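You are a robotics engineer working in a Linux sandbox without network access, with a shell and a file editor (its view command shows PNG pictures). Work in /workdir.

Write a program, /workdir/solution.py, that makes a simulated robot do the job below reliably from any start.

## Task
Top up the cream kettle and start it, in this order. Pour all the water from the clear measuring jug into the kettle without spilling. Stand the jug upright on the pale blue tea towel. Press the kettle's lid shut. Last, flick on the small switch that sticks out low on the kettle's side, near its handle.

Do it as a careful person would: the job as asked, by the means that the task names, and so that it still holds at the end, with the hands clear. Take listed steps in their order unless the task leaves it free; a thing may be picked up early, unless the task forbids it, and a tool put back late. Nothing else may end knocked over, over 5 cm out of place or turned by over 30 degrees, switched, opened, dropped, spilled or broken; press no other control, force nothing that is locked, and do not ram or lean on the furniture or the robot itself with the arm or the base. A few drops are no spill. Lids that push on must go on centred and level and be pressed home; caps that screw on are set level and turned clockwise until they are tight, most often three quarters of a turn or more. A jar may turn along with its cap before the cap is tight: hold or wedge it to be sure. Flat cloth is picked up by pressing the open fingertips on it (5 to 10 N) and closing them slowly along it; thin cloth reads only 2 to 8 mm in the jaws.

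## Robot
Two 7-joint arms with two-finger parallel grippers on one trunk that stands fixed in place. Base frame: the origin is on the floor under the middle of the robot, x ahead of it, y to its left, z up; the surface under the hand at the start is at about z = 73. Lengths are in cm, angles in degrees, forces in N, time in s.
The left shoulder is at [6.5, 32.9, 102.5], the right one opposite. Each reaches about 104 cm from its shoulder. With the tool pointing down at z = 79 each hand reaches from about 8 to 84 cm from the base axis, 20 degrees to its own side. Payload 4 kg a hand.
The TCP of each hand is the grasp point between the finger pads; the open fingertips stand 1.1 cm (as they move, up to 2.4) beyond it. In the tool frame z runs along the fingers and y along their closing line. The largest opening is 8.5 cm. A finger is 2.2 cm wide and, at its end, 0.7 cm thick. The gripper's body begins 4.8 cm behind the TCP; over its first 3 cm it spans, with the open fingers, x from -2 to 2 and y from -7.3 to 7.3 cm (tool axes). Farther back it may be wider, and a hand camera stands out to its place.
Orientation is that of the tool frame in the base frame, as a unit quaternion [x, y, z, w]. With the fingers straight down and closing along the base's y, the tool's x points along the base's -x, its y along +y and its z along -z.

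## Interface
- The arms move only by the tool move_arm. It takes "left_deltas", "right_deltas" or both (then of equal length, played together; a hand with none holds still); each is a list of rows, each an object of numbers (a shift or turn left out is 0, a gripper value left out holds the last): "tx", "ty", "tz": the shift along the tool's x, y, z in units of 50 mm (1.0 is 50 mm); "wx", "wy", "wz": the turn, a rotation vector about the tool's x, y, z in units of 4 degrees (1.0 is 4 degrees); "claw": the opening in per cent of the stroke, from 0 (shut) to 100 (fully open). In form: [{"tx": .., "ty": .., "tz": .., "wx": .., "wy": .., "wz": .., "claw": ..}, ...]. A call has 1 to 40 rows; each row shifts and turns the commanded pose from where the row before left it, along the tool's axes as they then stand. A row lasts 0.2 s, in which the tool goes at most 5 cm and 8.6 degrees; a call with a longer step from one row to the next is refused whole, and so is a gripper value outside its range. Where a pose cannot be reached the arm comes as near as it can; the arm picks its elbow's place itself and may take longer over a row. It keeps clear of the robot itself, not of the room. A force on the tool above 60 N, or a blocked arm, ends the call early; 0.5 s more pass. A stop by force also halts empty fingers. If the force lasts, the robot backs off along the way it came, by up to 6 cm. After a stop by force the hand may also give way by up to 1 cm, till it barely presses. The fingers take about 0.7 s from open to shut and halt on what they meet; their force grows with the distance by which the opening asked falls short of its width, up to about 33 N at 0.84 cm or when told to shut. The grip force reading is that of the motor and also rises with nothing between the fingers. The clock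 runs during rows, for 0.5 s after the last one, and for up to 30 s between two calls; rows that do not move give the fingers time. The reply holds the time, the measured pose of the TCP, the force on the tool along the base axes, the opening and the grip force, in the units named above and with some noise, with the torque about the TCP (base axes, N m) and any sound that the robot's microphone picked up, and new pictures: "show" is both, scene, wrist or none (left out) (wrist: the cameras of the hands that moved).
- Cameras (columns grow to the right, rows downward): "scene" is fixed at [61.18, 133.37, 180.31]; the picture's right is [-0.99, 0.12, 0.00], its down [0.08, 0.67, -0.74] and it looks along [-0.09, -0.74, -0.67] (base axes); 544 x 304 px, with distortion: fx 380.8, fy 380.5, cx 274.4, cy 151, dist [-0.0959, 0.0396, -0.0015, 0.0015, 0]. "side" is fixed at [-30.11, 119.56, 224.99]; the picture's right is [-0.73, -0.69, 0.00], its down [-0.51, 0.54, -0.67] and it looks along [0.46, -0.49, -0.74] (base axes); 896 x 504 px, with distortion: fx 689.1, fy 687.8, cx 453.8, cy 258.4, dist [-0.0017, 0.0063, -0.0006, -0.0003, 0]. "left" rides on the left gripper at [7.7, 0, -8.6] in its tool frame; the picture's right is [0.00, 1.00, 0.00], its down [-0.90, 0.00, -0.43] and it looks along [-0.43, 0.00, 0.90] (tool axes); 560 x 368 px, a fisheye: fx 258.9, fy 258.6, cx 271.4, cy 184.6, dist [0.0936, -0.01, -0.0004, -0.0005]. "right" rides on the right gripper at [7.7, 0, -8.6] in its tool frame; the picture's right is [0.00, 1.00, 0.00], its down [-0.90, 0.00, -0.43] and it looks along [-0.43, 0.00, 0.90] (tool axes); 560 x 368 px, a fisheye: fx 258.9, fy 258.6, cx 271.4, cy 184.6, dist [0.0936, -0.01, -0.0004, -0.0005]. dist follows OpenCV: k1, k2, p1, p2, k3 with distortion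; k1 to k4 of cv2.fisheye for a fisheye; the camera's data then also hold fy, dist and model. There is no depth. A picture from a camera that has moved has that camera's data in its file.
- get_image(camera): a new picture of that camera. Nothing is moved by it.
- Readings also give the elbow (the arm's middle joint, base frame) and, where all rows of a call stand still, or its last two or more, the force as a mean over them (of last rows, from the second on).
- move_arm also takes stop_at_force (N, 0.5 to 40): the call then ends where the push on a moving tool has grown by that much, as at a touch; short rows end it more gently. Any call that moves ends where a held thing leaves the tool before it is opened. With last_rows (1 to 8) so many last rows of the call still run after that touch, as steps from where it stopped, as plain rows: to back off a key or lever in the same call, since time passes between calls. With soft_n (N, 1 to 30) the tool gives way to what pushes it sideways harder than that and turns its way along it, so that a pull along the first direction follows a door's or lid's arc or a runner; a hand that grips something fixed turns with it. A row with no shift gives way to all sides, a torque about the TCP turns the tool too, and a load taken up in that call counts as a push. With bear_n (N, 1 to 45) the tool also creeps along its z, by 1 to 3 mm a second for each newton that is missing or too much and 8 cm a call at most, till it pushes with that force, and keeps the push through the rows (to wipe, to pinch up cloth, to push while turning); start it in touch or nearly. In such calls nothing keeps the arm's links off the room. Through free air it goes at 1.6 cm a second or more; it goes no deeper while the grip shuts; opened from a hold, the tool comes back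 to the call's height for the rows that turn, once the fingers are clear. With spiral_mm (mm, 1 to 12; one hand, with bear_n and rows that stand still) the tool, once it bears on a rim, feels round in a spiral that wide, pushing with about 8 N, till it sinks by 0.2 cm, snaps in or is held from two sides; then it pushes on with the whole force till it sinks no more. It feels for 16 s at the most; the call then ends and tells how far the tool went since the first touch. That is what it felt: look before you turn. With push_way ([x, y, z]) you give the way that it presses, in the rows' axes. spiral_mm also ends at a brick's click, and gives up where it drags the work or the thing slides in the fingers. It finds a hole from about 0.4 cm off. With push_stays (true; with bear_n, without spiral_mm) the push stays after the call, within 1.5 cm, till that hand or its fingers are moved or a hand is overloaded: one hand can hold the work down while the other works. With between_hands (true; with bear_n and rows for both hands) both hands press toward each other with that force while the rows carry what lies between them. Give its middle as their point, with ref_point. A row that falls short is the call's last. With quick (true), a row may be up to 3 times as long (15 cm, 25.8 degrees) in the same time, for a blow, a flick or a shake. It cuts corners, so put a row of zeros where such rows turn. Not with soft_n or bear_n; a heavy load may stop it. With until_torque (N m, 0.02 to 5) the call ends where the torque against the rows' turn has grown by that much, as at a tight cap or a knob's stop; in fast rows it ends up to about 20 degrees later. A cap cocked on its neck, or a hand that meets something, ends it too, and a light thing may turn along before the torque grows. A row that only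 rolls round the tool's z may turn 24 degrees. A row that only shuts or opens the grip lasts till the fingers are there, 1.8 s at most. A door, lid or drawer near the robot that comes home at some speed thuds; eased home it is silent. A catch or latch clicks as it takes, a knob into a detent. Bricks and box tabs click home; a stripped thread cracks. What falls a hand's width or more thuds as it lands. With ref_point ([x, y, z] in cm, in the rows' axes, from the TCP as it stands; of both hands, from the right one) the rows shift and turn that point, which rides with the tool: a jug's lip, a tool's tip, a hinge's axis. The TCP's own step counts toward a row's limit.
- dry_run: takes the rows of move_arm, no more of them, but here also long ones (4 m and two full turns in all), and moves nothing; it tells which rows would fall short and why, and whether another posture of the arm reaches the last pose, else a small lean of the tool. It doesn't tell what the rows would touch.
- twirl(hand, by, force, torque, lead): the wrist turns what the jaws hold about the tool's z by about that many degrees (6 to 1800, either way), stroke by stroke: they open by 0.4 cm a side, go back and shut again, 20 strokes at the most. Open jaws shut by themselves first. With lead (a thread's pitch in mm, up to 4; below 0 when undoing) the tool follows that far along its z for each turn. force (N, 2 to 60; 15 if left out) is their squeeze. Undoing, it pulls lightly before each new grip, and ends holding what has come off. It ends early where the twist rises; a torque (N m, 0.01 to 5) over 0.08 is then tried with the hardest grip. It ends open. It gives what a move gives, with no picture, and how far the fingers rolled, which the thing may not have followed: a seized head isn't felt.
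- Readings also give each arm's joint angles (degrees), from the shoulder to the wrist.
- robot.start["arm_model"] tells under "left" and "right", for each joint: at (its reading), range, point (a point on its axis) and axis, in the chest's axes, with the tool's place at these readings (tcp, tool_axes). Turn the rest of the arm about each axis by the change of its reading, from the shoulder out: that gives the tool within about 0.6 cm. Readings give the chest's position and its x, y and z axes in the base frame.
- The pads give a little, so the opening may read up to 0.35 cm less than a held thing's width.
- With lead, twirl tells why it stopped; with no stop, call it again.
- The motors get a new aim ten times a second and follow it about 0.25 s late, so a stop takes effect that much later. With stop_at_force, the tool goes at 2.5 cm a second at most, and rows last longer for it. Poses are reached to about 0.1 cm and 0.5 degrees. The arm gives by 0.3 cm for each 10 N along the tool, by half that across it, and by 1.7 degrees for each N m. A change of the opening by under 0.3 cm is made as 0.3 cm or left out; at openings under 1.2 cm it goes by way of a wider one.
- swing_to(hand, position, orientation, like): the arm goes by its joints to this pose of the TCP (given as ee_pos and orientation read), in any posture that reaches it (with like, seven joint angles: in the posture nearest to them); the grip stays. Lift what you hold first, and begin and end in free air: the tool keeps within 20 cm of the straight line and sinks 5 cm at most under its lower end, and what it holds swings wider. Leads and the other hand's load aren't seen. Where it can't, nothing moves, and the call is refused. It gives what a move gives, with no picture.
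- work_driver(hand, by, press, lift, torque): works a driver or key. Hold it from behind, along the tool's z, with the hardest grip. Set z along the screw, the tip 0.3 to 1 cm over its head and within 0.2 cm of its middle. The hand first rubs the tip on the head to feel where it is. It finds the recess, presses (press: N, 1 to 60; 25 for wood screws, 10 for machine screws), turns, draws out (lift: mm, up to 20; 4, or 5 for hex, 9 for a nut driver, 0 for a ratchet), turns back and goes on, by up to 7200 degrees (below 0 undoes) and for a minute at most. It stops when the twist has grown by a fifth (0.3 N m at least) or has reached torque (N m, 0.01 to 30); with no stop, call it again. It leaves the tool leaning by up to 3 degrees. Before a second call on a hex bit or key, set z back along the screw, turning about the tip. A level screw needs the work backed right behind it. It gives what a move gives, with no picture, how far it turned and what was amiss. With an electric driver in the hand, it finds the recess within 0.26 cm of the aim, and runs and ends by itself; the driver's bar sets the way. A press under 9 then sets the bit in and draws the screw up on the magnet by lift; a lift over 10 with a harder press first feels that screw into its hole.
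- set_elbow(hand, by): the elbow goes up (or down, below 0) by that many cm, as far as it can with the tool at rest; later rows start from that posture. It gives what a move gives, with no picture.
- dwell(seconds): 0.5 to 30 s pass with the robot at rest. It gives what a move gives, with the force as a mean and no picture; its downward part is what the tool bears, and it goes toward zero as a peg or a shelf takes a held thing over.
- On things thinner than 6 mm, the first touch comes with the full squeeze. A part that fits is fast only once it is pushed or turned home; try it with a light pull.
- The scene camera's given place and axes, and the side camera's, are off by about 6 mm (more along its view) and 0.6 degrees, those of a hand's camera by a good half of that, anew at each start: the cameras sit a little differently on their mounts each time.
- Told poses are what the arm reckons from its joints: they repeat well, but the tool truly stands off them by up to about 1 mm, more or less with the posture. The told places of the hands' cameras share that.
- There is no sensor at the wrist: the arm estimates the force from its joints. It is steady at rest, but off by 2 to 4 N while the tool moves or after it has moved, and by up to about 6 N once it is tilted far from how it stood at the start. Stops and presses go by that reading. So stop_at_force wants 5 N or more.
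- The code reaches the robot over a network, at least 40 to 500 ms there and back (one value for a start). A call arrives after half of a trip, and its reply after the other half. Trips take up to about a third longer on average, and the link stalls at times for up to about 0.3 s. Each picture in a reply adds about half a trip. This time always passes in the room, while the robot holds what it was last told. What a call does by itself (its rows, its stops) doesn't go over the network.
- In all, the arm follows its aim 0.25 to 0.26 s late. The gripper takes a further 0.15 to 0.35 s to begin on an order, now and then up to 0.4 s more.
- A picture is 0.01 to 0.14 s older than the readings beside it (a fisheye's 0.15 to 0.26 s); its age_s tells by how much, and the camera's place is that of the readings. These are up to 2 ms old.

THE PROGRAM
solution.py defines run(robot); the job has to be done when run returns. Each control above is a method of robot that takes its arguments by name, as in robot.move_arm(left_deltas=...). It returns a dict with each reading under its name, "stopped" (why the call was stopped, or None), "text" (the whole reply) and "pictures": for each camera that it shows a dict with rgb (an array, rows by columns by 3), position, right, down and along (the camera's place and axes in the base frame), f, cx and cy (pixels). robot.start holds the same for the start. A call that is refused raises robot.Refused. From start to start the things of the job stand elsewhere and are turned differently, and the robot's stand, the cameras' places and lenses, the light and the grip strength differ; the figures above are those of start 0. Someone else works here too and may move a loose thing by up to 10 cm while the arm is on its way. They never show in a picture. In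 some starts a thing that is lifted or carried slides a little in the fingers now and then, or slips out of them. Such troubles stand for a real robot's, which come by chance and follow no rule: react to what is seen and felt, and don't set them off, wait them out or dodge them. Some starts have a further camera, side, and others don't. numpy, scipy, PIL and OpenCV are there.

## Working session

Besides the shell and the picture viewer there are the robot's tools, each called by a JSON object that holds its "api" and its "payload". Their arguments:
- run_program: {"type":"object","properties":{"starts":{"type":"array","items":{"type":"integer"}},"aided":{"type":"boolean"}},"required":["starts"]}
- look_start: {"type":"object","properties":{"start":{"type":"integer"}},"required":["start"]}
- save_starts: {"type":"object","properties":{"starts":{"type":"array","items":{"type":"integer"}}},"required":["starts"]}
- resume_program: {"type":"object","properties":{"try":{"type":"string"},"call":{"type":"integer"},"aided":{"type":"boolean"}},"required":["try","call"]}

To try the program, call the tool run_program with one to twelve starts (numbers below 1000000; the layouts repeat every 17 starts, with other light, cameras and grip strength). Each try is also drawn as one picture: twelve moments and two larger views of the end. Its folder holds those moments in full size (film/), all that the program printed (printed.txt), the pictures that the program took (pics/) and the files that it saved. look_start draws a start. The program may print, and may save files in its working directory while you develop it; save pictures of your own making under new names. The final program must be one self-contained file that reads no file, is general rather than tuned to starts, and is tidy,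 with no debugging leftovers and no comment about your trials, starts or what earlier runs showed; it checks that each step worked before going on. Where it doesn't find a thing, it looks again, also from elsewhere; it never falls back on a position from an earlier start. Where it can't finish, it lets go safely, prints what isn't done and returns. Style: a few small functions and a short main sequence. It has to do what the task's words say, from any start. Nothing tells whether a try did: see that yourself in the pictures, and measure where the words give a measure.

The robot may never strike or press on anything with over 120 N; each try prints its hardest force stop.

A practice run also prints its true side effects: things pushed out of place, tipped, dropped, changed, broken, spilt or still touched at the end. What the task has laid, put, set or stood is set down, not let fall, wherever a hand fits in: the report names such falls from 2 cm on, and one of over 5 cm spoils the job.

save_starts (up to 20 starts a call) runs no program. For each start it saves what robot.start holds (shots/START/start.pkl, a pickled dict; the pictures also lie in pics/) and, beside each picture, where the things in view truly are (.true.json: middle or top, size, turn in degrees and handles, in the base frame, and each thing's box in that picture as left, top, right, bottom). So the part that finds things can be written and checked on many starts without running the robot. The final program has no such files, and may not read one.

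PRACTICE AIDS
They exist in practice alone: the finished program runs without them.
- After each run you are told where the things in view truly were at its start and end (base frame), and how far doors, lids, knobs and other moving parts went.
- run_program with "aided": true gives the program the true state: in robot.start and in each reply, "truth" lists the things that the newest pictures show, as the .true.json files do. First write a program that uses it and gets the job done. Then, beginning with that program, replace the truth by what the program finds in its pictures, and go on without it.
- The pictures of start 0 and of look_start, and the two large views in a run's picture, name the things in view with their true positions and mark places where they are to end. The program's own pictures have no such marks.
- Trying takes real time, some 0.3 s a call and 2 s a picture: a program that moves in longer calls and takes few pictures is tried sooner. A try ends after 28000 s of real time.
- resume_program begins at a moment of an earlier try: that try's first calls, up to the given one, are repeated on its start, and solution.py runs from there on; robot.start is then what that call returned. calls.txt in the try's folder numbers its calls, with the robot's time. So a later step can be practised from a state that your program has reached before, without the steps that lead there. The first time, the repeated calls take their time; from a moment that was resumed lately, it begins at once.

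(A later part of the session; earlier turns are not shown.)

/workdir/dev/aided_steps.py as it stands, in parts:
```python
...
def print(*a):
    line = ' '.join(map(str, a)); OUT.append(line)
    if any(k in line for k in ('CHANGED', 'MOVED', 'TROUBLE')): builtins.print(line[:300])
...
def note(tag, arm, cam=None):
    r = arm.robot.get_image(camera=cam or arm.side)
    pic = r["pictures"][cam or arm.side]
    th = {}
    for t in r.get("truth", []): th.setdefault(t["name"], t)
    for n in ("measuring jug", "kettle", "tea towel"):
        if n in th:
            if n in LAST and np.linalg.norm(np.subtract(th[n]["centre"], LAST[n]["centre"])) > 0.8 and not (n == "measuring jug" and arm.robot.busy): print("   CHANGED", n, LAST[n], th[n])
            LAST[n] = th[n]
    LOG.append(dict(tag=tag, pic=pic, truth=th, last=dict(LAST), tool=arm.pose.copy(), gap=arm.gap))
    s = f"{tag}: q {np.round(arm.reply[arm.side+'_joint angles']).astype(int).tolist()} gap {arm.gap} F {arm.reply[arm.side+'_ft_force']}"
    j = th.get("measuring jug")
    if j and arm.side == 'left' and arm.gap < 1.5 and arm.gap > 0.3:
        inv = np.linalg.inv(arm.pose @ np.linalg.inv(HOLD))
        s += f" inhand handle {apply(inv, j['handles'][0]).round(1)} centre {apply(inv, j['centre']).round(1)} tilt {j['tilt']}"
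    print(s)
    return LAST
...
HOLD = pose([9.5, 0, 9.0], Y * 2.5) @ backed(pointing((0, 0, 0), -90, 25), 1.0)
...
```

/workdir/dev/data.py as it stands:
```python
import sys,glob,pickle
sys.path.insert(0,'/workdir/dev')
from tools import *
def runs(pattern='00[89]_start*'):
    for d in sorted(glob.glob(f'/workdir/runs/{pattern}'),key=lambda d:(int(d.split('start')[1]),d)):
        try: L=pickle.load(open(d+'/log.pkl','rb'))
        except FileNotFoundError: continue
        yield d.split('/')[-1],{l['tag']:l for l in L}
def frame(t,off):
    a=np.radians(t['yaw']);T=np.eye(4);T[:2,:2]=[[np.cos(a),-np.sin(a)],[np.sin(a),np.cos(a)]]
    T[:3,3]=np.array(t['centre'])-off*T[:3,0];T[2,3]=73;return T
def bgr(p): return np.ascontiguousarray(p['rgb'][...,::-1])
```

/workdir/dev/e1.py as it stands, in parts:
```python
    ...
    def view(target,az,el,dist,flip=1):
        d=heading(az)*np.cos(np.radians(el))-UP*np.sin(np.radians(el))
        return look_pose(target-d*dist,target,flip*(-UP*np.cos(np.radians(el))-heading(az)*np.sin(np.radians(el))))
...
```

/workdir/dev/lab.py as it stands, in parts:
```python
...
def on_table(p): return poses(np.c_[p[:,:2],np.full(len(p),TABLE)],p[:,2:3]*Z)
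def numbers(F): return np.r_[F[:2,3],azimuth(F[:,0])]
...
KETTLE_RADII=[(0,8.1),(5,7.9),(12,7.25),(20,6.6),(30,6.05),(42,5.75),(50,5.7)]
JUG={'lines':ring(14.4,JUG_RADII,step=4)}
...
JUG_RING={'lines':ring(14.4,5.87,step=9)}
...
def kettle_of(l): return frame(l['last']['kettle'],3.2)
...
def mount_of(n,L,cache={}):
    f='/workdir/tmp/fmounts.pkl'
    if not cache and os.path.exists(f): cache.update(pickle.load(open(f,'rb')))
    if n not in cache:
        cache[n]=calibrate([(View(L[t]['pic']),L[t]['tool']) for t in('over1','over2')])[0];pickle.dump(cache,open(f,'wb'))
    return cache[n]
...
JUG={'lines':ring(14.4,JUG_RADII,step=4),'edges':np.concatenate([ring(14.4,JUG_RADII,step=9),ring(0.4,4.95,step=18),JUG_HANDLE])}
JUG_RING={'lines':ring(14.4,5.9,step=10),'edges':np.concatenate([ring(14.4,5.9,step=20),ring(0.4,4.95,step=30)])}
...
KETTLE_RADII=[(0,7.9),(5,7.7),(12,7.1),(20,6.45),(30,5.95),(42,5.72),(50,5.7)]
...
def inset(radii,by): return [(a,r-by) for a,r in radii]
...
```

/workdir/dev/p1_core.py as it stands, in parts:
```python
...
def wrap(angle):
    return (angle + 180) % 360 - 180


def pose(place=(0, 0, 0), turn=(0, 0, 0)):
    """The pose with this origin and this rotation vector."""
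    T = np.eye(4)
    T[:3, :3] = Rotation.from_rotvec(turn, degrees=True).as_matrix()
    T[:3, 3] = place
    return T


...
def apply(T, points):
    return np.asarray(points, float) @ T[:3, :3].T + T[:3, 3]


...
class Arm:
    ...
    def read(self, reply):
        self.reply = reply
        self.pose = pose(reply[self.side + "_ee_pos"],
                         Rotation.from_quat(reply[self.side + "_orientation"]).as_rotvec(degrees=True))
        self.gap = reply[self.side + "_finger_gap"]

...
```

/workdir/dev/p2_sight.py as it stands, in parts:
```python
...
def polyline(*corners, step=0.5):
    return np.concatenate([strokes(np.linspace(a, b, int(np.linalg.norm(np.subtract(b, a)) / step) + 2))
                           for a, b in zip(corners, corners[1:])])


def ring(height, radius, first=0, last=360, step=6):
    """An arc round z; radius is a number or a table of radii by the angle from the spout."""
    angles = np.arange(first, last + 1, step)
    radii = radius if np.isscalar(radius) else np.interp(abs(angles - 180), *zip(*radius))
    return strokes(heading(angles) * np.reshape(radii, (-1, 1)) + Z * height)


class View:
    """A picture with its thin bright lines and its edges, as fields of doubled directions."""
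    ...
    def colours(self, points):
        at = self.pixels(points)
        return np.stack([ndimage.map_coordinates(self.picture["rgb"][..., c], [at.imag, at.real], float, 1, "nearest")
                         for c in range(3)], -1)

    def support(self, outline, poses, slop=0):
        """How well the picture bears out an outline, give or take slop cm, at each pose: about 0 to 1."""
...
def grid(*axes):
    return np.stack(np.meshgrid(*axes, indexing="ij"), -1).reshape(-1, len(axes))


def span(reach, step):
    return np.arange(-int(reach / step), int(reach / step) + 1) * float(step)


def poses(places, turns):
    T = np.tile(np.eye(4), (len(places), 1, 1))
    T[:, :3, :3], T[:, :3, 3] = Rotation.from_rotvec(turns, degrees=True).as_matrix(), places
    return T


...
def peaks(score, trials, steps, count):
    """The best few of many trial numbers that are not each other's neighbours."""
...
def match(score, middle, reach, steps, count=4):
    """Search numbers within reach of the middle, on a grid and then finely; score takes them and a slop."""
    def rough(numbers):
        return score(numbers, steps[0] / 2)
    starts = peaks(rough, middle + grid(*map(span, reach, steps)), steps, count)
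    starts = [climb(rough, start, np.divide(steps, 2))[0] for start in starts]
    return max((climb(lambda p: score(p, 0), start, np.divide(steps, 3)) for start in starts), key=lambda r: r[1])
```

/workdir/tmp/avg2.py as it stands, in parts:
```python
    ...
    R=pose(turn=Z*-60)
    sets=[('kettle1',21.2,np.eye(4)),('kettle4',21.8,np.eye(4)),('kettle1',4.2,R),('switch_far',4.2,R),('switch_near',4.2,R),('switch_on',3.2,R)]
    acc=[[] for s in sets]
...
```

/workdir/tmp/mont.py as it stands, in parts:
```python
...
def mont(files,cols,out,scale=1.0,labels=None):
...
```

```bash
cd /workdir && cat >> dev/lab.py <<'E'
PADDLE=apply(pose(turn=Z*-60),polyline([9.8,1.2,3.9],[12.55,1.2,3.9],[12.55,-1.2,3.9],[9.8,-1.2,3.9],step=.25))
FOOT=ring(3.25,7.9,step=10)
KETTLE={'lines':ring(21.2,KETTLE_RADII,40,320,step=4),'edges':np.concatenate([PADDLE,FOOT,ring(21.2,inset(KETTLE_RADII,.3),40,320,step=8)])}
SHUT={'lines':ring(21.2,KETTLE_RADII,140,220,step=4),'edges':np.concatenate([PADDLE,FOOT,ring(21.2,5.9,-130,130,step=4)])}
KETTLE_RING={'lines':ring(21.2,5.7,step=10),'edges':FOOT}
def find(views,rough,fine,near,reach,count=4,all=False):
    def score(outline): return lambda p,blur:np.mean([v.support(outline,on_table(p),blur) for v in views],0)
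    trials=np.r_[near[:2],0]+grid(span(reach,.4),span(reach,.4),[0])
    spots=peaks(lambda p:score(rough)(p,.2),trials,[.8,.8,1],count)
    R=[match(score(fine),s,[.4,.4,180],[.4,.4,4],6) for s in spots]
    R.sort(key=lambda r:-r[1])
    return R if all else R[0]
E
cd tmp && cat > t2.py <<'E'
from avg2 import *
import time
D=[(n,L,mount_of(n,L)) for n,L in runs()]
rough,fine,of={'jug':(JUG_RING,JUG,jug_of),'kettle':(KETTLE_RING,KETTLE,kettle_of)}[sys.argv[1]]
for n,L,m in D:
    t=time.time();V=[View(L[k]['pic'],m) for k in('start_left','over1','over2')];F=numbers(of(L['over1']));K=numbers(kettle_of(L['over1']))
    R=find(V,rough,fine,[55,40],40,5,True)
    e=R[0][0]-F;e[2]=wrap(e[2])
    print(n,e,[(round(r[1],2),'K' if np.hypot(*(r[0]-K)[:2])<13 else np.round(r[0][:2]).tolist()) for r in R[:3]],round(time.time()-t,1))
E
(python t2.py jug > o1.txt & python t2.py kettle > o2.txt; wait; cat o1.txt o2.txt) | sed 's/np.float64//g'
```

```text
008_start0 [-0.19  0.05 -0.58] [((0.34), [48.0, 62.0]), ((0.14), [41.0, 79.0]), ((0.14), 'K')] 12.3
008_start1 [-0.1  -0.17  0.42] [((0.31), [48.0, 55.0]), ((0.2), [42.0, 80.0]), ((0.14), 'K')] 9.9
008_start2 [0.05 0.03 0.42] [((0.4), [53.0, 61.0]), ((0.17), 'K'), ((0.15), [46.0, 23.0])] 10.0
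008_start3 [ 0.03 -0.26  1.75] [((0.31), [45.0, 67.0]), ((0.15), 'K'), ((0.14), 'K')] 10.1
008_start4 [0.12 0.06 0.5 ] [((0.39), [48.0, 64.0]), ((0.15), 'K'), ((0.13), 'K')] 9.6
008_start5 [ 0.03 -0.05 -0.58] [((0.39), [40.0, 56.0]), ((0.15), 'K'), ((0.15), 'K')] 9.3
008_start6 [0.33 0.04 1.17] [((0.36), [56.0, 61.0]), ((0.17), [44.0, 80.0]), ((0.14), 'K')] 9.6
008_start7 [-0.05  0.23  0.17] [((0.32), [32.0, 51.0]), ((0.18), [42.0, 79.0]), ((0.15), 'K')] 9.2
008_start8 [-0.03  0.03  0.58] [((0.28), [37.0, 61.0]), ((0.16), 'K'), ((0.16), 'K')] 8.9
009_start9 [ 0.1   0.09 -1.33] [((0.3), [35.0, 57.0]), ((0.2), [42.0, 80.0]), ((0.15), 'K')] 8.9
009_start10 [-0.25  0.19  0.58] [((0.29), [46.0, 58.0]), ((0.15), 'K'), ((0.13), [55.0, 34.0])] 8.7
009_start11 [ 0.14 -0.13 -0.58] [((0.32), [47.0, 53.0]), ((0.18), [42.0, 80.0]), ((0.18), 'K')] 8.9
009_start12 [ 0.02  0.07 -1.  ] [((0.37), [43.0, 49.0]), ((0.18), 'K'), ((0.18), 'K')] 8.9
009_start13 [ 0.24 -0.05  0.5 ] [((0.35), [31.0, 39.0]), ((0.18), [41.0, 80.0]), ((0.18), 'K')] 9.3
009_start14 [ 0.01  0.09 -0.25] [((0.35), [47.0, 52.0]), ((0.18), [40.0, 79.0]), ((0.17), 'K')] 8.8
009_start15 [-0.    0.03 -0.33] [((0.48), [52.0, 50.0]), ((0.16), 'K'), ((0.15), [47.0, 21.0])] 9.4
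009_start16 [0.02 0.3  0.67] [((0.37), [30.0, 58.0]), ((0.37), [30.0, 58.0]), ((0.21), [41.0, 79.0])] 9.9
008_start0 [-0.32 -0.03 -0.58] [((0.47), 'K'), ((0.47), 'K'), ((0.3), 'K')] 11.3
008_start1 [-0.3  -0.13 -0.92] [((0.59), 'K'), ((0.59), 'K'), ((0.38), 'K')] 10.5
008_start2 [-0.14 -0.09 -0.75] [((0.43), 'K'), ((0.43), 'K'), ((0.43), 'K')] 10.8
008_start3 [-0.3  -0.13 -0.42] [((0.38), 'K'), ((0.38), 'K'), ((0.29), 'K')] 11.0
008_start4 [-0.08 -0.18 -0.58] [((0.45), 'K'), ((0.45), 'K'), ((0.45), 'K')] 10.6
008_start5 [-0.13 -0.18 -0.67] [((0.55), 'K'), ((0.55), 'K'), ((0.42), 'K')] 10.0
008_start6 [ 0.17  0.   -1.42] [((0.5), 'K'), ((0.5), 'K'), ((0.5), 'K')] 10.3
008_start7 [-0.06  0.08 -1.42] [((0.51), 'K'), ((0.51), 'K'), ((0.51), 'K')] 10.8
008_start8 [-0.03 -0.11 -0.58] [((0.55), 'K'), ((0.55), 'K'), ((0.4), 'K')] 10.0
009_start9 [ 0.17  0.22 -1.5 ] [((0.48), 'K'), ((0.48), 'K'), ((0.48), 'K')] 10.0
009_start10 [-0.33  0.01 -1.  ] [((0.42), 'K'), ((0.42), 'K'), ((0.28), 'K')] 9.5
009_start11 [ 0.18  0.18 -1.58] [((0.4), 'K'), ((0.33), 'K'), ((0.29), 'K')] 9.5
009_start12 [ 0.28  0.26 -0.75] [((0.48), 'K'), ((0.48), 'K'), ((0.37), 'K')] 10.0
009_start13 [ 0.09 -0.12 -0.58] [((0.62), 'K'), ((0.62), 'K'), ((0.36), 'K')] 9.2
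009_start14 [-0.18  0.02 -0.5 ] [((0.48), 'K'), ((0.48), 'K'), ((0.32), 'K')] 9.6
009_start15 [-0.24 -0.08 -0.67] [((0.44), 'K'), ((0.44), 'K'), ((0.32), 'K')] 9.6
009_start16 [ 0.01  0.   -0.83] [((0.64), 'K'), ((0.64), 'K'), ((0.44), 'K')] 10.1
```

```bash
cd /workdir/tmp && cat > t2.py <<'E'
from avg2 import *
import time
D=[(n,L,mount_of(n,L)) for n,L in runs()]
SHUT_RING={'edges':np.concatenate([ring(21.2,5.9,step=10),FOOT])}
OPEN=(KETTLE_RING,KETTLE);CLOSED=(SHUT_RING,SHUT)
for tag in sys.argv[1:]:
    E=[];t=time.time();a,b=(OPEN,CLOSED) if tag in('kettle1','look','kettle3','high') else (CLOSED,OPEN)
    for n,L,m in D:
        if tag not in L: continue
        v=View(L[tag]['pic'],m)
        F=numbers(kettle_of(L[tag]));R=find([v],*a,F+np.random.uniform(-3,3,3),12,3,all=True)
        e=R[0][0]-F;e[2]=wrap(e[2]);false=max([r[1] for r in R if np.hypot(*(r[0]-F)[:2])>1.5],default=0)
        other=match(lambda p,s:v.support(b[1],on_table(p),s),F,[.4,.4,4],[.2,.2,2])[1]
        E.append([*e,R[0][1],false,other])
    E=np.array(E);print(tag,len(E),'time',round((time.time()-t)/len(E),2),'mean',E[:,:3].mean(0),'sd',E[:,:3].std(0),'max',abs(E[:,:3]).max(0));print('   true ',E[:,3]);print('   false',E[:,4]);print('   other',E[:,5])
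E
(python t2.py kettle1 look kettle3 > o1.txt & python t2.py kettle4 switch_far switch_near > o2.txt; wait; cat o1.txt o2.txt) | sed 's/np.float64//g'
```

```text
kettle1 17 time 1.31 mean [ 0.02  0.04 -0.38] sd [0.13 0.11 0.34] max [0.28 0.23 1.  ]
   true  [0.68 0.73 0.81 0.71 0.75 0.75 0.72 0.75 0.76 0.71 0.68 0.76 0.79 0.72 0.74 0.75 0.78]
   false [0.27 0.28 0.34 0.28 0.2  0.29 0.26 0.33 0.17 0.27 0.14 0.32 0.32 0.33 0.3  0.31 0.32]
   other [0.58 0.58 0.68 0.58 0.65 0.64 0.58 0.64 0.63 0.58 0.56 0.64 0.63 0.61 0.63 0.63 0.66]
look 15 time 1.34 mean [ 0.78 -0.12  8.03] sd [ 2.79  0.46 32.81] max [ 11.21   1.71 130.75]
   true  [0.52 0.52 0.48 0.57 0.56 0.56 0.44 0.53 0.22 0.52 0.6  0.53 0.45 0.62 0.48]
   false [0.2  0.23 0.25 0.2  0.21 0.21 0.2  0.28 0.22 0.22 0.25 0.25 0.23 0.21 0.27]
   other [0.46 0.47 0.44 0.44 0.47 0.42 0.34 0.4  0.48 0.46 0.49 0.47 0.43 0.49 0.41]
kettle3 15 time 1.39 mean [-0.05  0.02 -0.47] sd [0.15 0.1  0.29] max [0.32 0.21 0.92]
   true  [0.7  0.7  0.69 0.71 0.73 0.71 0.7  0.71 0.73 0.7  0.72 0.71 0.72 0.76 0.74]
   false [0.21 0.24 0.24 0.25 0.15 0.23 0.18 0.2  0.26 0.22 0.16 0.27 0.25 0.27 0.25]
   other [0.57 0.59 0.61 0.57 0.6  0.61 0.57 0.61 0.62 0.54 0.62 0.62 0.57 0.62 0.62]
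kettle4 15 time 1.21 mean [ 0.01  0.05 -0.37] sd [0.17 0.11 0.36] max [0.29 0.25 1.25]
   true  [0.54 0.56 0.64 0.57 0.58 0.6  0.58 0.58 0.63 0.54 0.58 0.63 0.57 0.64 0.61]
   false [0.27 0.3  0.36 0.29 0.3  0.31 0.31 0.19 0.34 0.29 0.33 0.35 0.3  0.35 0.35]
   other [0.46 0.48 0.48 0.48 0.46 0.42 0.43 0.46 0.46 0.49 0.48 0.5  0.51 0.52 0.47]
switch_far 15 time 1.35 mean [-0.01 -0.24 -0.68] sd [0.23 0.17 0.69] max [0.48 0.62 2.42]
   true  [0.43 0.46 0.46 0.45 0.42 0.42 0.43 0.44 0.46 0.4  0.37 0.5  0.43 0.46 0.48]
   false [0.   0.2  0.21 0.31 0.2  0.19 0.   0.21 0.   0.3  0.36 0.   0.21 0.22 0.21]
   other [0.34 0.35 0.34 0.34 0.36 0.33 0.34 0.37 0.35 0.32 0.34 0.37 0.33 0.37 0.39]
switch_near 15 time 1.23 mean [-0.17 -0.04 -9.39] sd [ 0.18  0.18 36.21] max [  0.61   0.43 144.83]
   true  [0.18 0.17 0.18 0.18 0.17 0.18 0.19 0.18 0.19 0.18 0.2  0.19 0.18 0.19 0.19]
   false [0.13 0.14 0.15 0.13 0.14 0.13 0.13 0.15 0.16 0.14 0.15 0.16 0.16 0.16 0.16]
   other [0.16 0.15 0.16 0.15 0.15 0.16 0.17 0.16 0.17 0.16 0.18 0.17 0.16 0.17 0.17]
```

```bash
cd /workdir/tmp && cat > t2.py <<'E'
from avg2 import *
import time
exec(open('/workdir/dev/aided_steps.py').read().split('LIP = ')[1].split('def overhead')[0].join(['LIP = ','']))
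D=[(n,L,mount_of(n,L)) for n,L in runs()]
GRIP=np.array([9.5,0,9.0])
def slid(p): return poses(GRIP+p[:,:2]@np.array([Y,Z]),p[:,2:3]*X)@pose(-GRIP)
for n,L,m in D[int(sys.argv[1])::2]:
    if 'look' not in L: continue
    print(n)
    for tag in ('lifted','high','look','pour0','pour105','poured','over_towel','half','low'):
        l=L[tag];v=View(l['pic'],m);N=l['tool']@np.linalg.inv(HOLD);t=time.time()
        p,s=match(lambda p,b:v.support(JUG,N@slid(p),b),np.array([0,-.8,10.]),[1.5,1.8,22],[.3,.3,2])
        j=l['truth'].get('measuring jug');F=N@slid(p[None])[0]
        err=(apply(np.linalg.inv(F),j['centre']),apply(np.linalg.inv(F),j['handles'][0]),j['tilt'],round(np.degrees(np.arccos(F[2,2])),1)) if j else None
        print('  ',tag,p,round(s,2),*(err or []))
E
(python t2.py 0 > o1.txt & python t2.py 1 > o2.txt; wait; cat o1.txt o2.txt) | sed 's/np.float64//g' | sed 's/  */ /g' | head -150
```

```text
008_start0
 lifted [0.28 0.17 1.67] 0.33 [ 1.38 -0.34 7.11] [ 9.41 -0.35 7.89] 0 1.8
 high [0.27 0.16 1.71] 0.36 [ 1.43 -0.35 7.12] [ 9.46 -0.36 7.88] 0 1.8
 look [0.16 0.08 1.67] 0.4 [ 1.41 -0.26 7.14] [ 9.49 -0.27 7.94] 0 1.5
 pour0 [0.17 0.06 1.87] 0.26 [ 1.44 -0.39 7.09] [ 9.53 -0.24 7.9 ] 0 2.2
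 pour105 [-0.08 0.11 1. ] 0.26 [ 1.41 -0.04 7.19] [ 9.46 -0.02 7.85] 105 105.0
 poured [0.05 0.07 1.33] 0.25 [ 1.44 -0.25 7.22] [ 9.43 -0.12 7.9 ] 0 1.5
 over_towel [0.14 0.16 1.21] 0.41 [ 1.42 -0.32 7.09] [ 9.46 -0.21 7.85] 1 1.6
 half [0.15 0.16 1.42] 0.4 [ 1.4 -0.33 7.1 ] [ 9.45 -0.21 7.82] 0 1.7
 low [0.25 0.22 1.71] 0.28 [ 1.39 -0.43 7.02] [ 9.44 -0.31 7.76] 0 2.0
008_start2
 lifted [ 0.29 0.17 -0.29] 0.42 [ 1.42 -0.31 7.02] [ 9.42 -0.35 7.82] 1 0.3
 high [ 0.16 0.1 -0.12] 0.43 [ 1.43 -0.11 7.08] [ 9.47 -0.23 7.87] 1 0.2
 look [ 0.25 -0.13 0.79] 0.49 [ 1.42 -0.25 7.06] [ 9.46 -0.05 7.86] 1 0.9
 pour0 [ 0.24 -0.05 1.42] 0.35 [ 1.33 -0.36 7.16] [ 9.33 -0.17 7.96] 1 1.6
 pour105 [-0.23 -0.08 -0.46] 0.32 [1.62 0.06 7.32] [9.68 0.44 8.03] 105 105.0
 poured [ 0.06 -0.05 0.67] 0.35 [ 1.23 -0.24 7.2 ] [9.36 0.01 7.92] 1 1.2
 over_towel [-0.06 -0.76 2.54] 0.47 [ 1.37 -0.18 7.16] [9.38 0.21 7.9 ] 2 2.8
 half [ 0.16 -0.67 2.96] 0.47 [ 1.21 -0.44 7.06] [ 9.32 -0.09 7.78] 2 3.2
 low [-0.08 -0.76 2.46] 0.41 [ 1.25 -0.26 7.16] [9.26 0.12 7.88] 2 2.7
008_start4
 lifted [ 0.38 -0.88 -2.04] 0.21 [1.72 0.49 6.3 ] [ 9.61 -0.07 7.63] 6 1.9
 high [ 0.36 -1.31 2.38] 0.46 [ 1.37 -0.19 7.15] [ 9.43 -0.44 7.93] 2 2.4
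 look [ 0.24 -1.33 1.37] 0.46 [1.49 0.04 7.26] [ 9.52 -0.21 7.96] 1 1.0
 pour0 [-0.01 -1.49 3.67] 0.34 [ 1.39 -0.21 7.13] [ 9.44 -0.42 7.82] 3 3.7
 pour105 [-0.18 -1.41 3.38] 0.31 [ 1.32 -0.1 7.16] [ 9.35 -0.27 7.77] 105 105.1
 poured [-0.09 -1.5 3.29] 0.35 [ 1.4 -0.13 7.14] [ 9.44 -0.37 7.83] 3 3.7
 over_towel [ 0.05 -1.05 8.08] 0.46 [ 1.42 -0.32 7.05] [ 9.42 -0.12 7.73] 8 8.4
 half [-0.03 -1.18 8.04] 0.45 [ 1.42 -0.16 7.14] [9.43 0.03 7.83] 8 8.3
 low [-0.1 -1.2 7.79] 0.36 [ 1.36 -0.13 7.19] [9.49 0.14 7.88] 8 8.0
008_start6
 lifted [-0.11 0.17 -0. ] 0.33 [1.46 0.09 7.05] [ 9.46 -0.02 7.82] 0 0.2
 high [ 0.01 -0.11 1.33] 0.39 [ 1.57 -0.07 7.03] [9.57 0.16 7.8 ] 1 1.6
 look [-0. -0.19 0.96] 0.38 [ 1.54 -0.01 7.12] [9.67 0.27 7.91] 0 0.9
 pour0 [-0.34 -0.2 -0.12] 0.26 [1.68 0.18 7.3 ] [9.7 0.48 7.97] 0 0.3
 pour105 [-0.18 -0.5 -2.5 ] 0.23 [1.2 0.17 7.31] [9.26 0.37 8.01] 105 105.3
 poured [-0.18 -0.51 -0.38] 0.28 [1.54 0.06 7.11] [9.58 0.44 7.77] 0 0.2
 over_towel [-0.13 -0.98 2.42] 0.45 [1.54 0.07 7.14] [9.61 0.36 7.85] 3 2.7
 half [-0.14 -0.94 2.71] 0.43 [ 1.41 -0.03 7.16] [9.39 0.28 7.87] 3 3.1
 low [-0.23 -0.95 2.33] 0.35 [1.39 0.11 7.28] [9.46 0.39 7.91] 3 2.5
008_start8
 lifted [ 0.04 0.14 -0.04] 0.39 [ 1.48 -0.11 7.1 ] [ 9.5 -0.1 7.86] 0 0.3
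 high [0.05 0.14 0.04] 0.45 [ 1.41 -0.08 7.12] [ 9.43 -0.07 7.88] 1 0.4
 look [ 0.07 0.19 -0.17] 0.44 [ 1.5 -0.06 7.06] [ 9.54 -0.04 7.84] 1 0.2
 pour0 [0.11 0.08 0.46] 0.31 [ 1.43 -0.16 7.17] [ 9.52 -0.04 7.94] 0 0.7
 pour105 [-0.31 0.11 -0.96] 0.3 [1.46 0.32 7.17] [9.5 0.29 7.85] 105 104.9
 poured [-0.04 0.09 0.17] 0.32 [ 1.49 -0.03 7.19] [9.48 0.08 8. ] 0 0.3
 over_towel [-0.07 0.16 -0.17] 0.45 [1.43 0.02 7.16] [9.5 0.06 7.87] 0 0.2
 half [-0.23 0.06 -1.08] 0.45 [1.51 0.18 7.26] [9.57 0.2 7.99] 0 0.9
 low [-0.17 0.14 -0.58] 0.34 [1.44 0.14 7.18] [9.5 0.18 7.91] 0 0.5
009_start10
 lifted [ 0.16 -0.04 1.33] 0.37 [ 1.36 -0.24 7.29] [ 9.37 -0.15 7.97] 0 1.2
 high [ 0.04 -0.11 0.79] 0.42 [ 1.39 -0. 7.3 ] [9.4 0.02 7.98] 0 0.8
 look [-0.02 -0.13 0.25] 0.4 [1.4 0.02 7.36] [ 9.5 -0.02 8.05] 0 0.3
 pour0 [ 0.17 -0.08 1.25] 0.31 [ 1.38 -0.2 7.21] [ 9.36 -0.15 7.98] 1 1.7
 pour105 [-0.06 -0.03 0.79] 0.28 [1.49 0.02 7.43] [9.53 0.03 8.11] 105 105.0
 poured [0.15 0.01 1.29] 0.31 [ 1.27 -0.24 7.24] [ 9.35 -0.23 7.89] 0 1.7
 over_towel [ 0.12 -0.04 0.79] 0.44 [ 1.34 -0.15 7.27] [ 9.37 -0.07 7.98] 0 1.0
 half [ 0.12 -0.03 0.71] 0.43 [ 1.27 -0.19 7.37] [ 9.31 -0.11 8.08] 0 0.9
 low [ 0.11 -0.05 0.58] 0.37 [ 1.28 -0.14 7.32] [ 9.31 -0.07 8.04] 0 0.8
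009_start12
 lifted [-0.01 0.06 0.12] 0.44 [ 1.34 -0.01 7.17] [9.46 0.04 7.84] 0 0.3
 high [-0.09 0.13 -0.21] 0.52 [1.38 0.08 7.11] [9.51 0.03 7.88] 0 0.3
 look [0.04 0.1 0.62] 0.53 [ 1.44 -0.05 7.08] [ 9.49 -0.06 7.86] 1 0.4
 pour0 [0.06 0.09 0.58] 0.36 [ 1.47 -0.13 7.17] [ 9.46 -0.02 7.96] 0 1.0
 pour105 [-0.41 -0.36 0.88] 0.33 [1.48 0.33 7.17] [9.45 0.63 7.9 ] 105 105.1
 poured [-0.06 -0.28 2.08] 0.39 [ 1.35 -0.14 7.09] [9.38 0.19 7.83] 2 2.4
 over_towel [-0.15 -0.82 2.92] 0.51 [ 1.4 -0.05 7.11] [9.43 0.24 7.83] 3 2.8
 half [-0.2 -0.95 5.29] 0.48 [ 1.4 -0.01 7.13] [9.43 0.32 7.84] 5 5.4
 low [-0.14 -0.93 5.71] 0.44 [1.38 0.02 7.15] [9.38 0.24 7.76] 6 5.8
009_start14
 lifted [-0.01 -0.11 -1.33] 0.36 [1.39 0.01 7.36] [9.4 0.01 8.13] 1 1.2
 high [0.13 0.01 1.62] 0.41 [ 1.38 -0.28 7.15] [ 9.38 -0.2 7.94] 1 1.6
 look [-0.14 -0.09 0.42] 0.44 [ 1.39 -0.1 7.18] [9.45 0.15 8.05] 1 0.3
 pour0 [0.13 0.09 1.42] 0.29 [ 1.41 -0.29 6.98] [ 9.4 -0.19 7.82] 0 1.5
 pour105 [-0.19 0.07 0.5 ] 0.31 [1.43 0.03 7.23] [9.47 0.12 7.92] 105 104.8
 poured [-0.13 0.01 0.75] 0.3 [ 1.37 -0.05 7.2 ] [9.37 0.14 7.94] 0 1.0
 over_towel [-0.17 0.01 0.12] 0.47 [ 1.32 -0.07 7.17] [9.39 0.12 7.91] 0 0.4
 half [-0.17 -0.04 0.17] 0.43 [ 1.4 -0.04 7.27] [9.38 0.17 7.91] 0 0.4
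 low [-0.17 -0.03 0. ] 0.38 [1.41 0.01 7.22] [9.37 0.13 7.96] 0 0.3
009_start16
 lifted [0.05 0.04 0.08] 0.46 [ 1.39 -0.06 7.26] [9.44 0.01 7.95] 0 0.2
 high [-0.12 -0.61 3.62] 0.43 [ 1.44 -0.11 7.1 ] [9.41 0.21 7.87] 3 3.5
 look [-0.2 -0.94 6.67] 0.48 [ 1.4 -0.08 7.18] [9.41 0.25 7.8 ] 6 6.6
 pour0 [-0.16 -1.06 7.21] 0.35 [ 1.34 -0.1 7.13] [9.35 0.19 7.79] 7 7.5
 pour105 [-0.59 -1.16 5.17] 0.34 [1.33 0.33 7.33] [9.4 0.69 8.02] 105 105.0
 poured [-0.5 -1.39 14.5 ] 0.32 [1.33 0.11 7.17] [9.41 0.26 7.91] 15 14.6
 over_towel [-0.35 -1.63 20.67] 0.52 [ 1.36 -0.08 7.25] [9.38 0.15 7.93] 21 20.9
 half [-0.27 -1.54 20.79] 0.51 [ 1.32 -0.22 7.15] [ 9.42 -0.06 7.89] 21 20.9
 low [-0.36 -1.58 20.83] 0.44 [ 1.28 -0.04 7.19] [9.38 0.06 7.86] 21 20.9
008_start1
 lifted [0.11 0.1 1. ] 0.41 [ 1.4 -0.11 7.11] [ 9.5 -0.05 7.88] 0 0.9
 high [0. 0.02 0.92] 0.43 [ 1.45 -0.07 7.24] [9.45 0.09 8.01] 1 0.8
 look [-0. 0.01 0.62] 0.43 [ 1.42 -0.09 7.17] [9.54 0.01 7.99] 1 0.3
 pour0 [0.13 0.04 1.67] 0.32 [ 1.41 -0.19 7.16] [ 9.48 -0.18 7.87] 0 1.8
 pour105 [-0.41 0.02 -0.71] 0.28 [1.37 0.35 7.27] [9.41 0.46 7.93] 105 104.9
 poured [-0.39 -0.66 1.62] 0.35 [1.43 0. 7.17] [9.45 0.33 7.95] 1 1.7
 over_towel [-0.46 -0.58 0.92] 0.46 [1.38 0.09 7.21] [9.41 0.34 7.84] 1 1.1
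 half [-0.37 -0.55 1.08] 0.45 [ 1.35 -0.02 7.11] [9.38 0.27 7.84] 1 1.3
 low [-0.48 -0.66 1. ] 0.38 [1.44 0.14 7.26] [9.46 0.42 7.9 ] 1 1.1
008_start3
 lifted [0.06 0.02 0.54] 0.38 [ 1.48 -0.05 7.23] [9.55 0.02 7.98] 0 0.7
 high [0.08 0.01 1.08] 0.43 [ 1.37 -0.04 7.22] [ 9.4 -0.05 7.97] 0 1.2
 look [ 0.04 -0.04 0.54] 0.42 [1.48 0.04 7.26] [9.44 0.09 7.99] 0 0.6
 pour0 [ 0.34 -0. 2.54] 0.26 [ 1.38 -0.35 7.21] [ 9.46 -0.3 8.01] 0 2.8
 pour105 [-0.32 -0.09 0.08] 0.27 [1.44 0.46 7.28] [9.51 0.46 8.01] 105 105.3
 poured [0.17 0.04 1.54] 0.29 [ 1.42 -0.21 7.17] [ 9.41 -0.09 7.86] 1 1.9
 over_towel [-0.09 -0.05 0.04] 0.45 [1.38 0.13 7.33] [9.48 0.17 8.03] 0 0.2
 half [-0.15 -0.08 -0.17] 0.42 [1.41 0.21 7.35] [9.47 0.23 8.07] 0 0.2
 low [-0.13 -0.08 -0.17] 0.35 [1.45 0.17 7.34] [9.52 0.18 8.06] 0 0.2
008_start5
 lifted [ 0.03 -0.02 0.46] 0.4 [ 1.4 -0.08 7.2 ] [ 9.42 -0.13 7.95] 0 0.5
 high [-0.07 -0.09 0.21] 0.47 [1.44 0.06 7.22] [ 9.46 -0.01 7.97] 1 0.3
 look [-0.11 -0.1 0.17] 0.44 [1.45 0.03 7.22] [9.41 0.01 8.02] 0 0.2
 pour0 [ 0.1 -0.06 1.17] 0.26 [ 1.4 -0.19 7.2 ] [ 9.48 -0.16 7.98] 1 1.5
 pour105 [-0.27 -0.03 -0.38] 0.27 [1.42 0.21 7.32] [9.47 0.24 7.95] 105 105.3
 poured [-0.06 -0.1 0.42] 0.28 [1.46 0.01 7.3 ] [9.56 0.08 8.04] 0 0.7
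 over_towel [-0.2 -0.14 -0.83] 0.45 [1.45 0.14 7.37] [9.51 0.19 8.13] 1 0.7
 half [-0.21 -0.21 -1.08] 0.43 [1.48 0.15 7.46] [9.45 0.22 8.18] 0 0.8
 low [-0.07 -0.15 -0.17] 0.38 [ 1.41 -0.04 7.35] [9.47 0.01 8.08] 0 0.2
008_start7
 lifted [0.19 0.11 0.29] 0.35 [ 1.46 -0.19 7.15] [ 9.54 -0.11 7.95] 0 0.1
 high [0.09 0.06 0.46] 0.41 [ 1.46 -0.12 7.29] [9.48 0.05 7.98] 0 0.4
 look [0.1 0.02 0.42] 0.43 [1.46 0.01 7.24] [9.51 0.07 8.04] 0 0.6
 pour0 [0.12 0.04 0.67] 0.31 [ 1.45 -0.11 7.19] [ 9.43 -0.1 7.89] 0 0.8
 pour105 [-0.14 0.02 -0. ] 0.3 [1.43 0.14 7.3 ] [9.47 0.24 7.96] 105 105.0
 poured [0.1 0.11 0.79] 0.34 [ 1.36 -0.18 7.15] [ 9.45 -0.08 7.92] 0 1.1
 over_towel [-0.05 -0.03 0.12] 0.46 [1.46 0.04 7.25] [9.43 0.11 8.06] 0 0.2
 half [0.1 0.06 0.33] 0.44 [ 1.5 -0.12 7.31] [9.5 0.06 7.94] 0 0.5
 low [0.15 0.11 0.46] 0.37 [ 1.39 -0.15 7.21] [9.49 0. 7.94] 0 0.7
009_start11
 lifted [0.07 0.16 1.29] 0.41 [ 1.47 -0.15 7.08] [ 9.47 -0.12 7.84] 1 1.2
 high [-0.06 0.09 0.92] 0.4 [ 1.47 -0.08 7.09] [9.57 0.03 7.94] 1 0.9
 look [-0.08 0.11 0.83] 0.43 [ 1.49 -0.12 7.11] [9.56 0.06 7.92] 1 0.6
 pour0 [0.12 0.21 1.54] 0.36 [ 1.5 -0.36 6.95] [ 9.49 -0.24 7.72] 1 1.8
 pour105 [-0.36 0.16 -0.25] 0.3 [1.33 0.24 7.1 ] [9.4 0.33 7.84] 105 105.1
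 poured [-0.09 0.16 0.71] 0.38 [ 1.49 -0.1 7.05] [ 9.49 -0.02 7.7 ] 0 0.9
 over_towel [-0.27 0.11 0.25] 0.48 [1.45 0.08 7.13] [9.54 0.18 7.86] 0 0.6
 half [-0.22 0.12 0.42] 0.43 [1.47 0.09 7.14] [9.44 0.18 7.87] 0 0.4
 low [-0.17 0.11 0.5 ] 0.36 [ 1.35 -0.03 7.18] [9.41 0.03 7.81] 0 0.5
009_start15
 lifted [-0.06 -0.01 -0.21] 0.46 [1.38 0.04 7.26] [ 9.49 -0.08 7.95] 0 0.1
 high [-0.05 0.01 0.08] 0.5 [ 1.36 -0.05 7.21] [ 9.37 -0.07 7.88] 0 0.3
 look [-0. 0.01 0.08] 0.51 [ 1.41 -0.11 7.18] [ 9.42 -0.16 7.95] 1 0.2
 pour0 [0.25 0.07 1.62] 0.34 [ 1.32 -0.39 7.12] [ 9.4 -0.4 7.89] 0 1.8
 pour105 [-0.43 -0.06 -0.25] 0.36 [1.45 0.38 7.38] [9.5 0.37 8.03] 105 105.1
 poured [0.11 0.06 1.12] 0.34 [ 1.37 -0.2 7.21] [ 9.35 -0.19 7.97] 0 1.4
 over_towel [-0.06 0.04 -0.04] 0.53 [ 1.36 -0.05 7.19] [ 9.34 -0.04 7.98] 0 0.1
 half [-0.16 -0.07 -0.42] 0.51 [1.36 0.09 7.35] [9.43 0.06 8.03] 0 0.3
 low [-0.16 -0.05 -0.5 ] 0.44 [1.39 0.05 7.27] [9.45 0.04 8.09] 0 0.2
```

```bash
cd /workdir/tmp && cat > t2.py <<'E'
from avg2 import *
import time
D=[(n,L,mount_of(n,L)) for n,L in runs()]
HEMS=[{'edges':apply(pose(turn=Z*a),polyline([15,-13,.2],[15,13,.2],step=2))} for a in (0,90,180,270)]
def towel(views):
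    def score(p,slop):
        S=np.array([np.max([v.support(h,on_table(p),max(slop,.4)) for v in views],0) for h in HEMS])
        return (S.mean(0)+S.min(0))/2
    return score
if sys.argv[1]=='towel':
  for tags in (['towel'],['start_right'],['start_left'],['start_scene'],['towel4']):
    E=[];t=time.time()
    for n,L,m in D[::2]:
        if tags[0] not in L: continue
        V=[View(L[k]['pic']) for k in tags];tw=L['over1']['last']['tea towel'];F=np.r_[tw['centre'][:2],tw['yaw']]
        p,s=match(towel(V),np.array([55,0,0.]),[26,50,45],[2,2,9],6)
        e=p-F;e[2]=(e[2]+45)%90-45
        far=match(towel(V),np.array([55,35,0.]),[26,20,45],[2,2,9],6)[1]
        E.append([*e,s,far])
    E=np.array(E);print(tags,len(E),'time',round((time.time()-t)/len(E),2),'mean',E[:,:3].mean(0),'max',abs(E[:,:3]).max(0));print('   true ',E[:,3]);print('   false',E[:,4])
else:
    SIDES={'lines':np.concatenate([ring(21.2,5.7,50,130),ring(21.2,5.7,230,310)])}
    for tag in('kettle1','kettle3','kettle4'):
        R=[];C=[]
        for n,L,m in D:
            if tag in L:
                v=View(L[tag]['pic'],m);F=on_table(match(lambda p,s:v.support(KETTLE if tag!='kettle4' else SHUT,on_table(p),s),numbers(kettle_of(L[tag])),[.4,.4,4],[.2,.2,2])[0][None])
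                R.append(v.support(SIDES,F)[0])
        print(tag,np.array(R))
    for tag in('switch_near','switch_on'):
        R=[]
        for n,L,m in D:
            if tag in L:
                v=View(L[tag]['pic'],m);P=apply(kettle_of(L[tag])@pose(turn=Z*-60),grid(np.arange(10.1,11.8,.1),span(.6,.1),[3.3]));c=v.colours(P).mean(1);R.append((int(c.max()),int(np.median(c))))
        print(tag,R)
E
(python t2.py towel > o1.txt & python t2.py lid > o2.txt; wait; cat o1.txt o2.txt) | sed 's/np.float64//g' | sed 's/  */ /g' | head -150
```

```text
kettle1 [0.79 0.86 0.92 0.83 0.84 0.89 0.85 0.87 0.82 0.88 0.84 0.89 0.94 0.73 0.85 0.83 0.92]
kettle3 [0.9 0.84 0.83 0.91 0.92 0.93 0.89 0.89 0.91 0.92 0.92 0.89 0.9 0.93 0.93]
kettle4 [ 0.01 -0. -0.01 -0.01 0. 0. -0. -0. 0. 0.01 0.06 0.04 -0. -0. -0.01]
switch_near [(54, 46), (52, 47), (55, 51), (68, 48), (70, 47), (44, 38), (72, 51), (57, 46), (50, 45), (72, 44), (57, 43), (45, 41), (72, 51), (64, 43), (78, 55)]
switch_on [(222, 83), (248, 86), (255, 99), (230, 90), (252, 93), (255, 93), (216, 92), (252, 100), (254, 99), (253, 87), (224, 74), (238, 88), (232, 94), (254, 93), (255, 107)]Traceback (most recent call last):
  File "/workdir/tmp/t2.py", line 15, in <module>
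    V=[View(L[k]['pic']) for k in tags];tw=L['over1']['last']['tea towel'];F=np.r_[tw['centre'][:2],tw['yaw']]
                                                                                                    ~~^^^^^^^
KeyError: 'yaw'
```

```bash
cd /workdir/tmp && sed -i "s/tw\['yaw'\]/0/" t2.py && python t2.py towel | sed 's/np.float64//g' | sed 's/  */ /g'
```

```text
['towel'] 9 time 0.93 mean [-0.06 -0.45 8.29] max [0.44 0.9 9. ]
 true [0.33 0.42 0.29 0.35 0.35 0.29 0.4 0.42 0.32]
 false [0.13 0.23 0.17 0.21 0.18 0.17 0.16 0.24 0.16]
['start_right'] 9 time 0.95 mean [-0.35 -0.34 8.02] max [0.94 0.65 8.44]
 true [0.37 0.45 0.42 0.37 0.38 0.35 0.42 0.44 0.34]
 false [0.18 0.21 0.19 0.16 0.15 0.12 0.18 0.25 0.17]
['start_left'] 9 time 0.95 mean [-0.08 -0.27 8.08] max [0.82 2.02 9.19]
 true [0.35 0.39 0.39 0.33 0.37 0.36 0.41 0.4 0.35]
 false [0.15 0.2 0.14 0.16 0.25 0.19 0.23 0.16 0.21]
['start_scene'] 9 time 0.93 mean [0.82 0.57 8.5 ] max [2.39 4.85 9.19]
 true [0.53 0.53 0.47 0.53 0.51 0.53 0.56 0.54 0.57]
 false [0.15 0.2 0.14 0.18 0.14 0.17 0.16 0.19 0.19]
['towel4'] 9 time 0.96 mean [-0.08 -0.44 8.29] max [0.52 0.9 9. ]
 true [0.27 0.4 0.39 0.34 0.35 0.33 0.39 0.39 0.31]
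 false [0.12 0.19 0.24 0.21 0.19 0.19 0.13 0.24 0.15]
```

```bash
cd /workdir/tmp && cat > t2.py <<'E'
from avg2 import *
import time
D=[(n,L,mount_of(n,L)) for n,L in runs()]
HEMS=np.array([[apply(pose(turn=Z*a),grid([edge],span(12,3),[0])) for a in (0,90,180,270)] for edge in (13.5,16.5)])
def towel(view):
    def score(p,slop):
        T=on_table(p)
        inside,outside=np.moveaxis(view.colours(np.einsum("kij,hsnj->hksni",T[:,:3,:3],HEMS)+T[:,None,None,:3,3])[...,2],0,0)
        sides=np.tanh(30*(inside-outside)/(inside+outside+1)).mean(2)
        return (sides.mean(1)+sides.min(1))/2
    return score
for tag in sys.argv[1:]:
    E=[];t=time.time()
    for n,L,m in D:
        if tag not in L: continue
        V=View(L[tag]['pic']);tw=L['over1']['last']['tea towel'];F=np.r_[tw['centre'][:2],0]
        p,s=match(towel(V),np.array([55,0,0.]),[26,50,45],[2,2,9],6)
        e=p-F;e[2]=(e[2]+45)%90-45
        far=match(towel(V),np.array([55,35,0.]),[26,20,45],[2,2,9],6)[1]
        E.append([*e,s,far])
    E=np.array(E);print(tag,len(E),'time',round((time.time()-t)/len(E),2),'mean',E[:,:3].mean(0),'max',abs(E[:,:3]).max(0));print('   true ',E[:,3]);print('   false',E[:,4])
E
(python t2.py towel towel2 towel4 start_right > o1.txt & python t2.py start_left start_scene look_scene > o2.txt; wait; cat o1.txt o2.txt) | sed 's/np.float64//g' | sed 's/  */ /g' | head -150
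```

```text
towel 17 time 0.56 mean [0.69 0.12 7.22] max [ 1.6 1.18 11.25]
 true [0.94 0.92 0.97 0.96 0.72 0.99 0.91 0.97 0.77 0.92 0.65 0.98 0.91 0.94 0.96 0.72 0.96]
 false [0.58 0.53 0.52 0.61 0.61 0.63 0.56 0.74 0.57 0.59 0.64 0.58 0.53 0.76 0.66 0.57 0.66]
towel2 15 time 0.57 mean [-0.16 7.33 6.35] max [ 9.36 65.06 38.81]
 true [0.56 0.57 0.97 0.97 0.98 0.99 0.92 0.97 0.54 0.98 0.99 0.87 0.96 0.88 0.97]
 false [0.56 0.54 0.5 0.51 0.56 0.61 0.55 0.74 0.53 0.66 0.6 0.48 0.58 0.6 0.65]
towel4 15 time 0.57 mean [0.56 0.11 8.79] max [ 1.1 0.98 12.19]
 true [0.82 0.92 0.97 0.97 0.95 0.98 0.92 0.96 0.94 0.87 0.98 0.92 0.96 0.72 0.96]
 false [0.6 0.56 0.51 0.56 0.58 0.6 0.65 0.72 0.53 0.58 0.61 0.53 0.58 0.56 0.65]
start_right 17 time 0.56 mean [ 0.42 -0.29 8.03] max [ 1.35 1.23 11.25]
 true [0.98 0.62 0.98 0.96 0.97 0.99 0.94 0.97 0.95 0.97 0.98 0.99 0.98 0.94 0.97 0.62 0.96]
 false [0.59 0.54 0.68 0.46 0.46 0.5 0.57 0.53 0.56 0.73 0.56 0.66 0.54 0.63 0.43 0.53 0.54]
start_left 17 time 0.55 mean [ 0.34 -0.56 9.1 ] max [ 1.35 2.57 12.94]
 true [0.98 0.96 0.97 0.97 0.98 0.94 0.89 0.79 0.94 0.9 0.94 0.98 0.98 0.66 0.96 0.97 0.77]
 false [0.56 0.57 0.71 0.52 0.55 0.54 0.5 0.57 0.52 0.7 0.6 0.63 0.53 0.56 0.53 0.53 0.48]
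start_scene 17 time 0.52 mean [1.05 0.37 7.32] max [2.93 4.89 9.94]
 true [0.99 1. 0.99 0.94 0.96 0.85 0.99 1. 0.99 1. 0.99 1. 1. 0.73 0.99 0.99 0.98]
 false [0.68 0.61 0.69 0.51 0.58 0.6 0.58 0.51 0.54 0.66 0.62 0.62 0.51 0.55 0.5 0.53 0.45]
look_scene 15 time 0.53 mean [3.63 1.39 6.47] max [21.48 29.27 31.88]
 true [0.94 0.98 0.75 0.62 0.97 0.65 0.99 1. 0.99 0.65 0.97 1. 1. 0.93 0.71]
 false [0.59 0.51 0.67 0.45 0.42 0.56 0.43 0.6 0.51 0.61 0.63 0.56 0.58 0.45 0.43]
```

```bash
cd /workdir/tmp && cat > t3.py <<'E'
from avg2 import *
R=dict(runs())
sel=[('008_start0','towel2'),('008_start1','towel2'),('008_start8','towel2'),('009_start10','towel'),('008_start3','look_scene'),('009_start10','look_scene')]
mont([cv2.resize(bgr(R[n][t]['pic']),(560,368)) for n,t in sel],3,'m.png',1,[n+t for n,t in sel])
for n,L in list(R.items())[:17:2]:
    l=L['towel'];v=View(l['pic']);F=pose([*l['last']['tea towel']['centre'][:2],73],Z*8.3)
    ins=v.colours(apply(F,grid(span(11,1),span(11,1),[0]))).mean(0);out=np.median(v.colours(apply(F,np.concatenate([apply(pose(turn=Z*a),grid([17.5],span(12,1),[0])) for a in(0,90,180,270)]))),0)
    print(n,ins,out,ins/out)
E
python t3.py
```

```text
008_start0 [243.75 250.94 251.48] [214.26 219.28 221.07] [1.14 1.14 1.14]
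008_start2 [183.94 192.05 198.75] [160.43 165.33 171.52] [1.15 1.16 1.16]
008_start4 [254.12 254.09 254.41] [236.83 231.85 233.11] [1.07 1.1  1.09]
008_start6 [225.54 236.17 246.1 ] [200.96 208.67 218.72] [1.12 1.13 1.13]
008_start8 [205.22 240.76 254.3 ] [183.05 212.04 236.02] [1.12 1.14 1.08]
009_start10 [252.05 254.01 253.98] [218.11 227.56 240.76] [1.16 1.12 1.05]
009_start12 [241.51 250.64 252.44] [214.62 219.57 222.21] [1.13 1.14 1.14]
009_start14 [239.46 239.53 240.22] [212.68 211.52 213.17] [1.13 1.13 1.13]
009_start16 [214.16 218.71 224.58] [189.24 191.82 197.98] [1.13 1.14 1.13]
```

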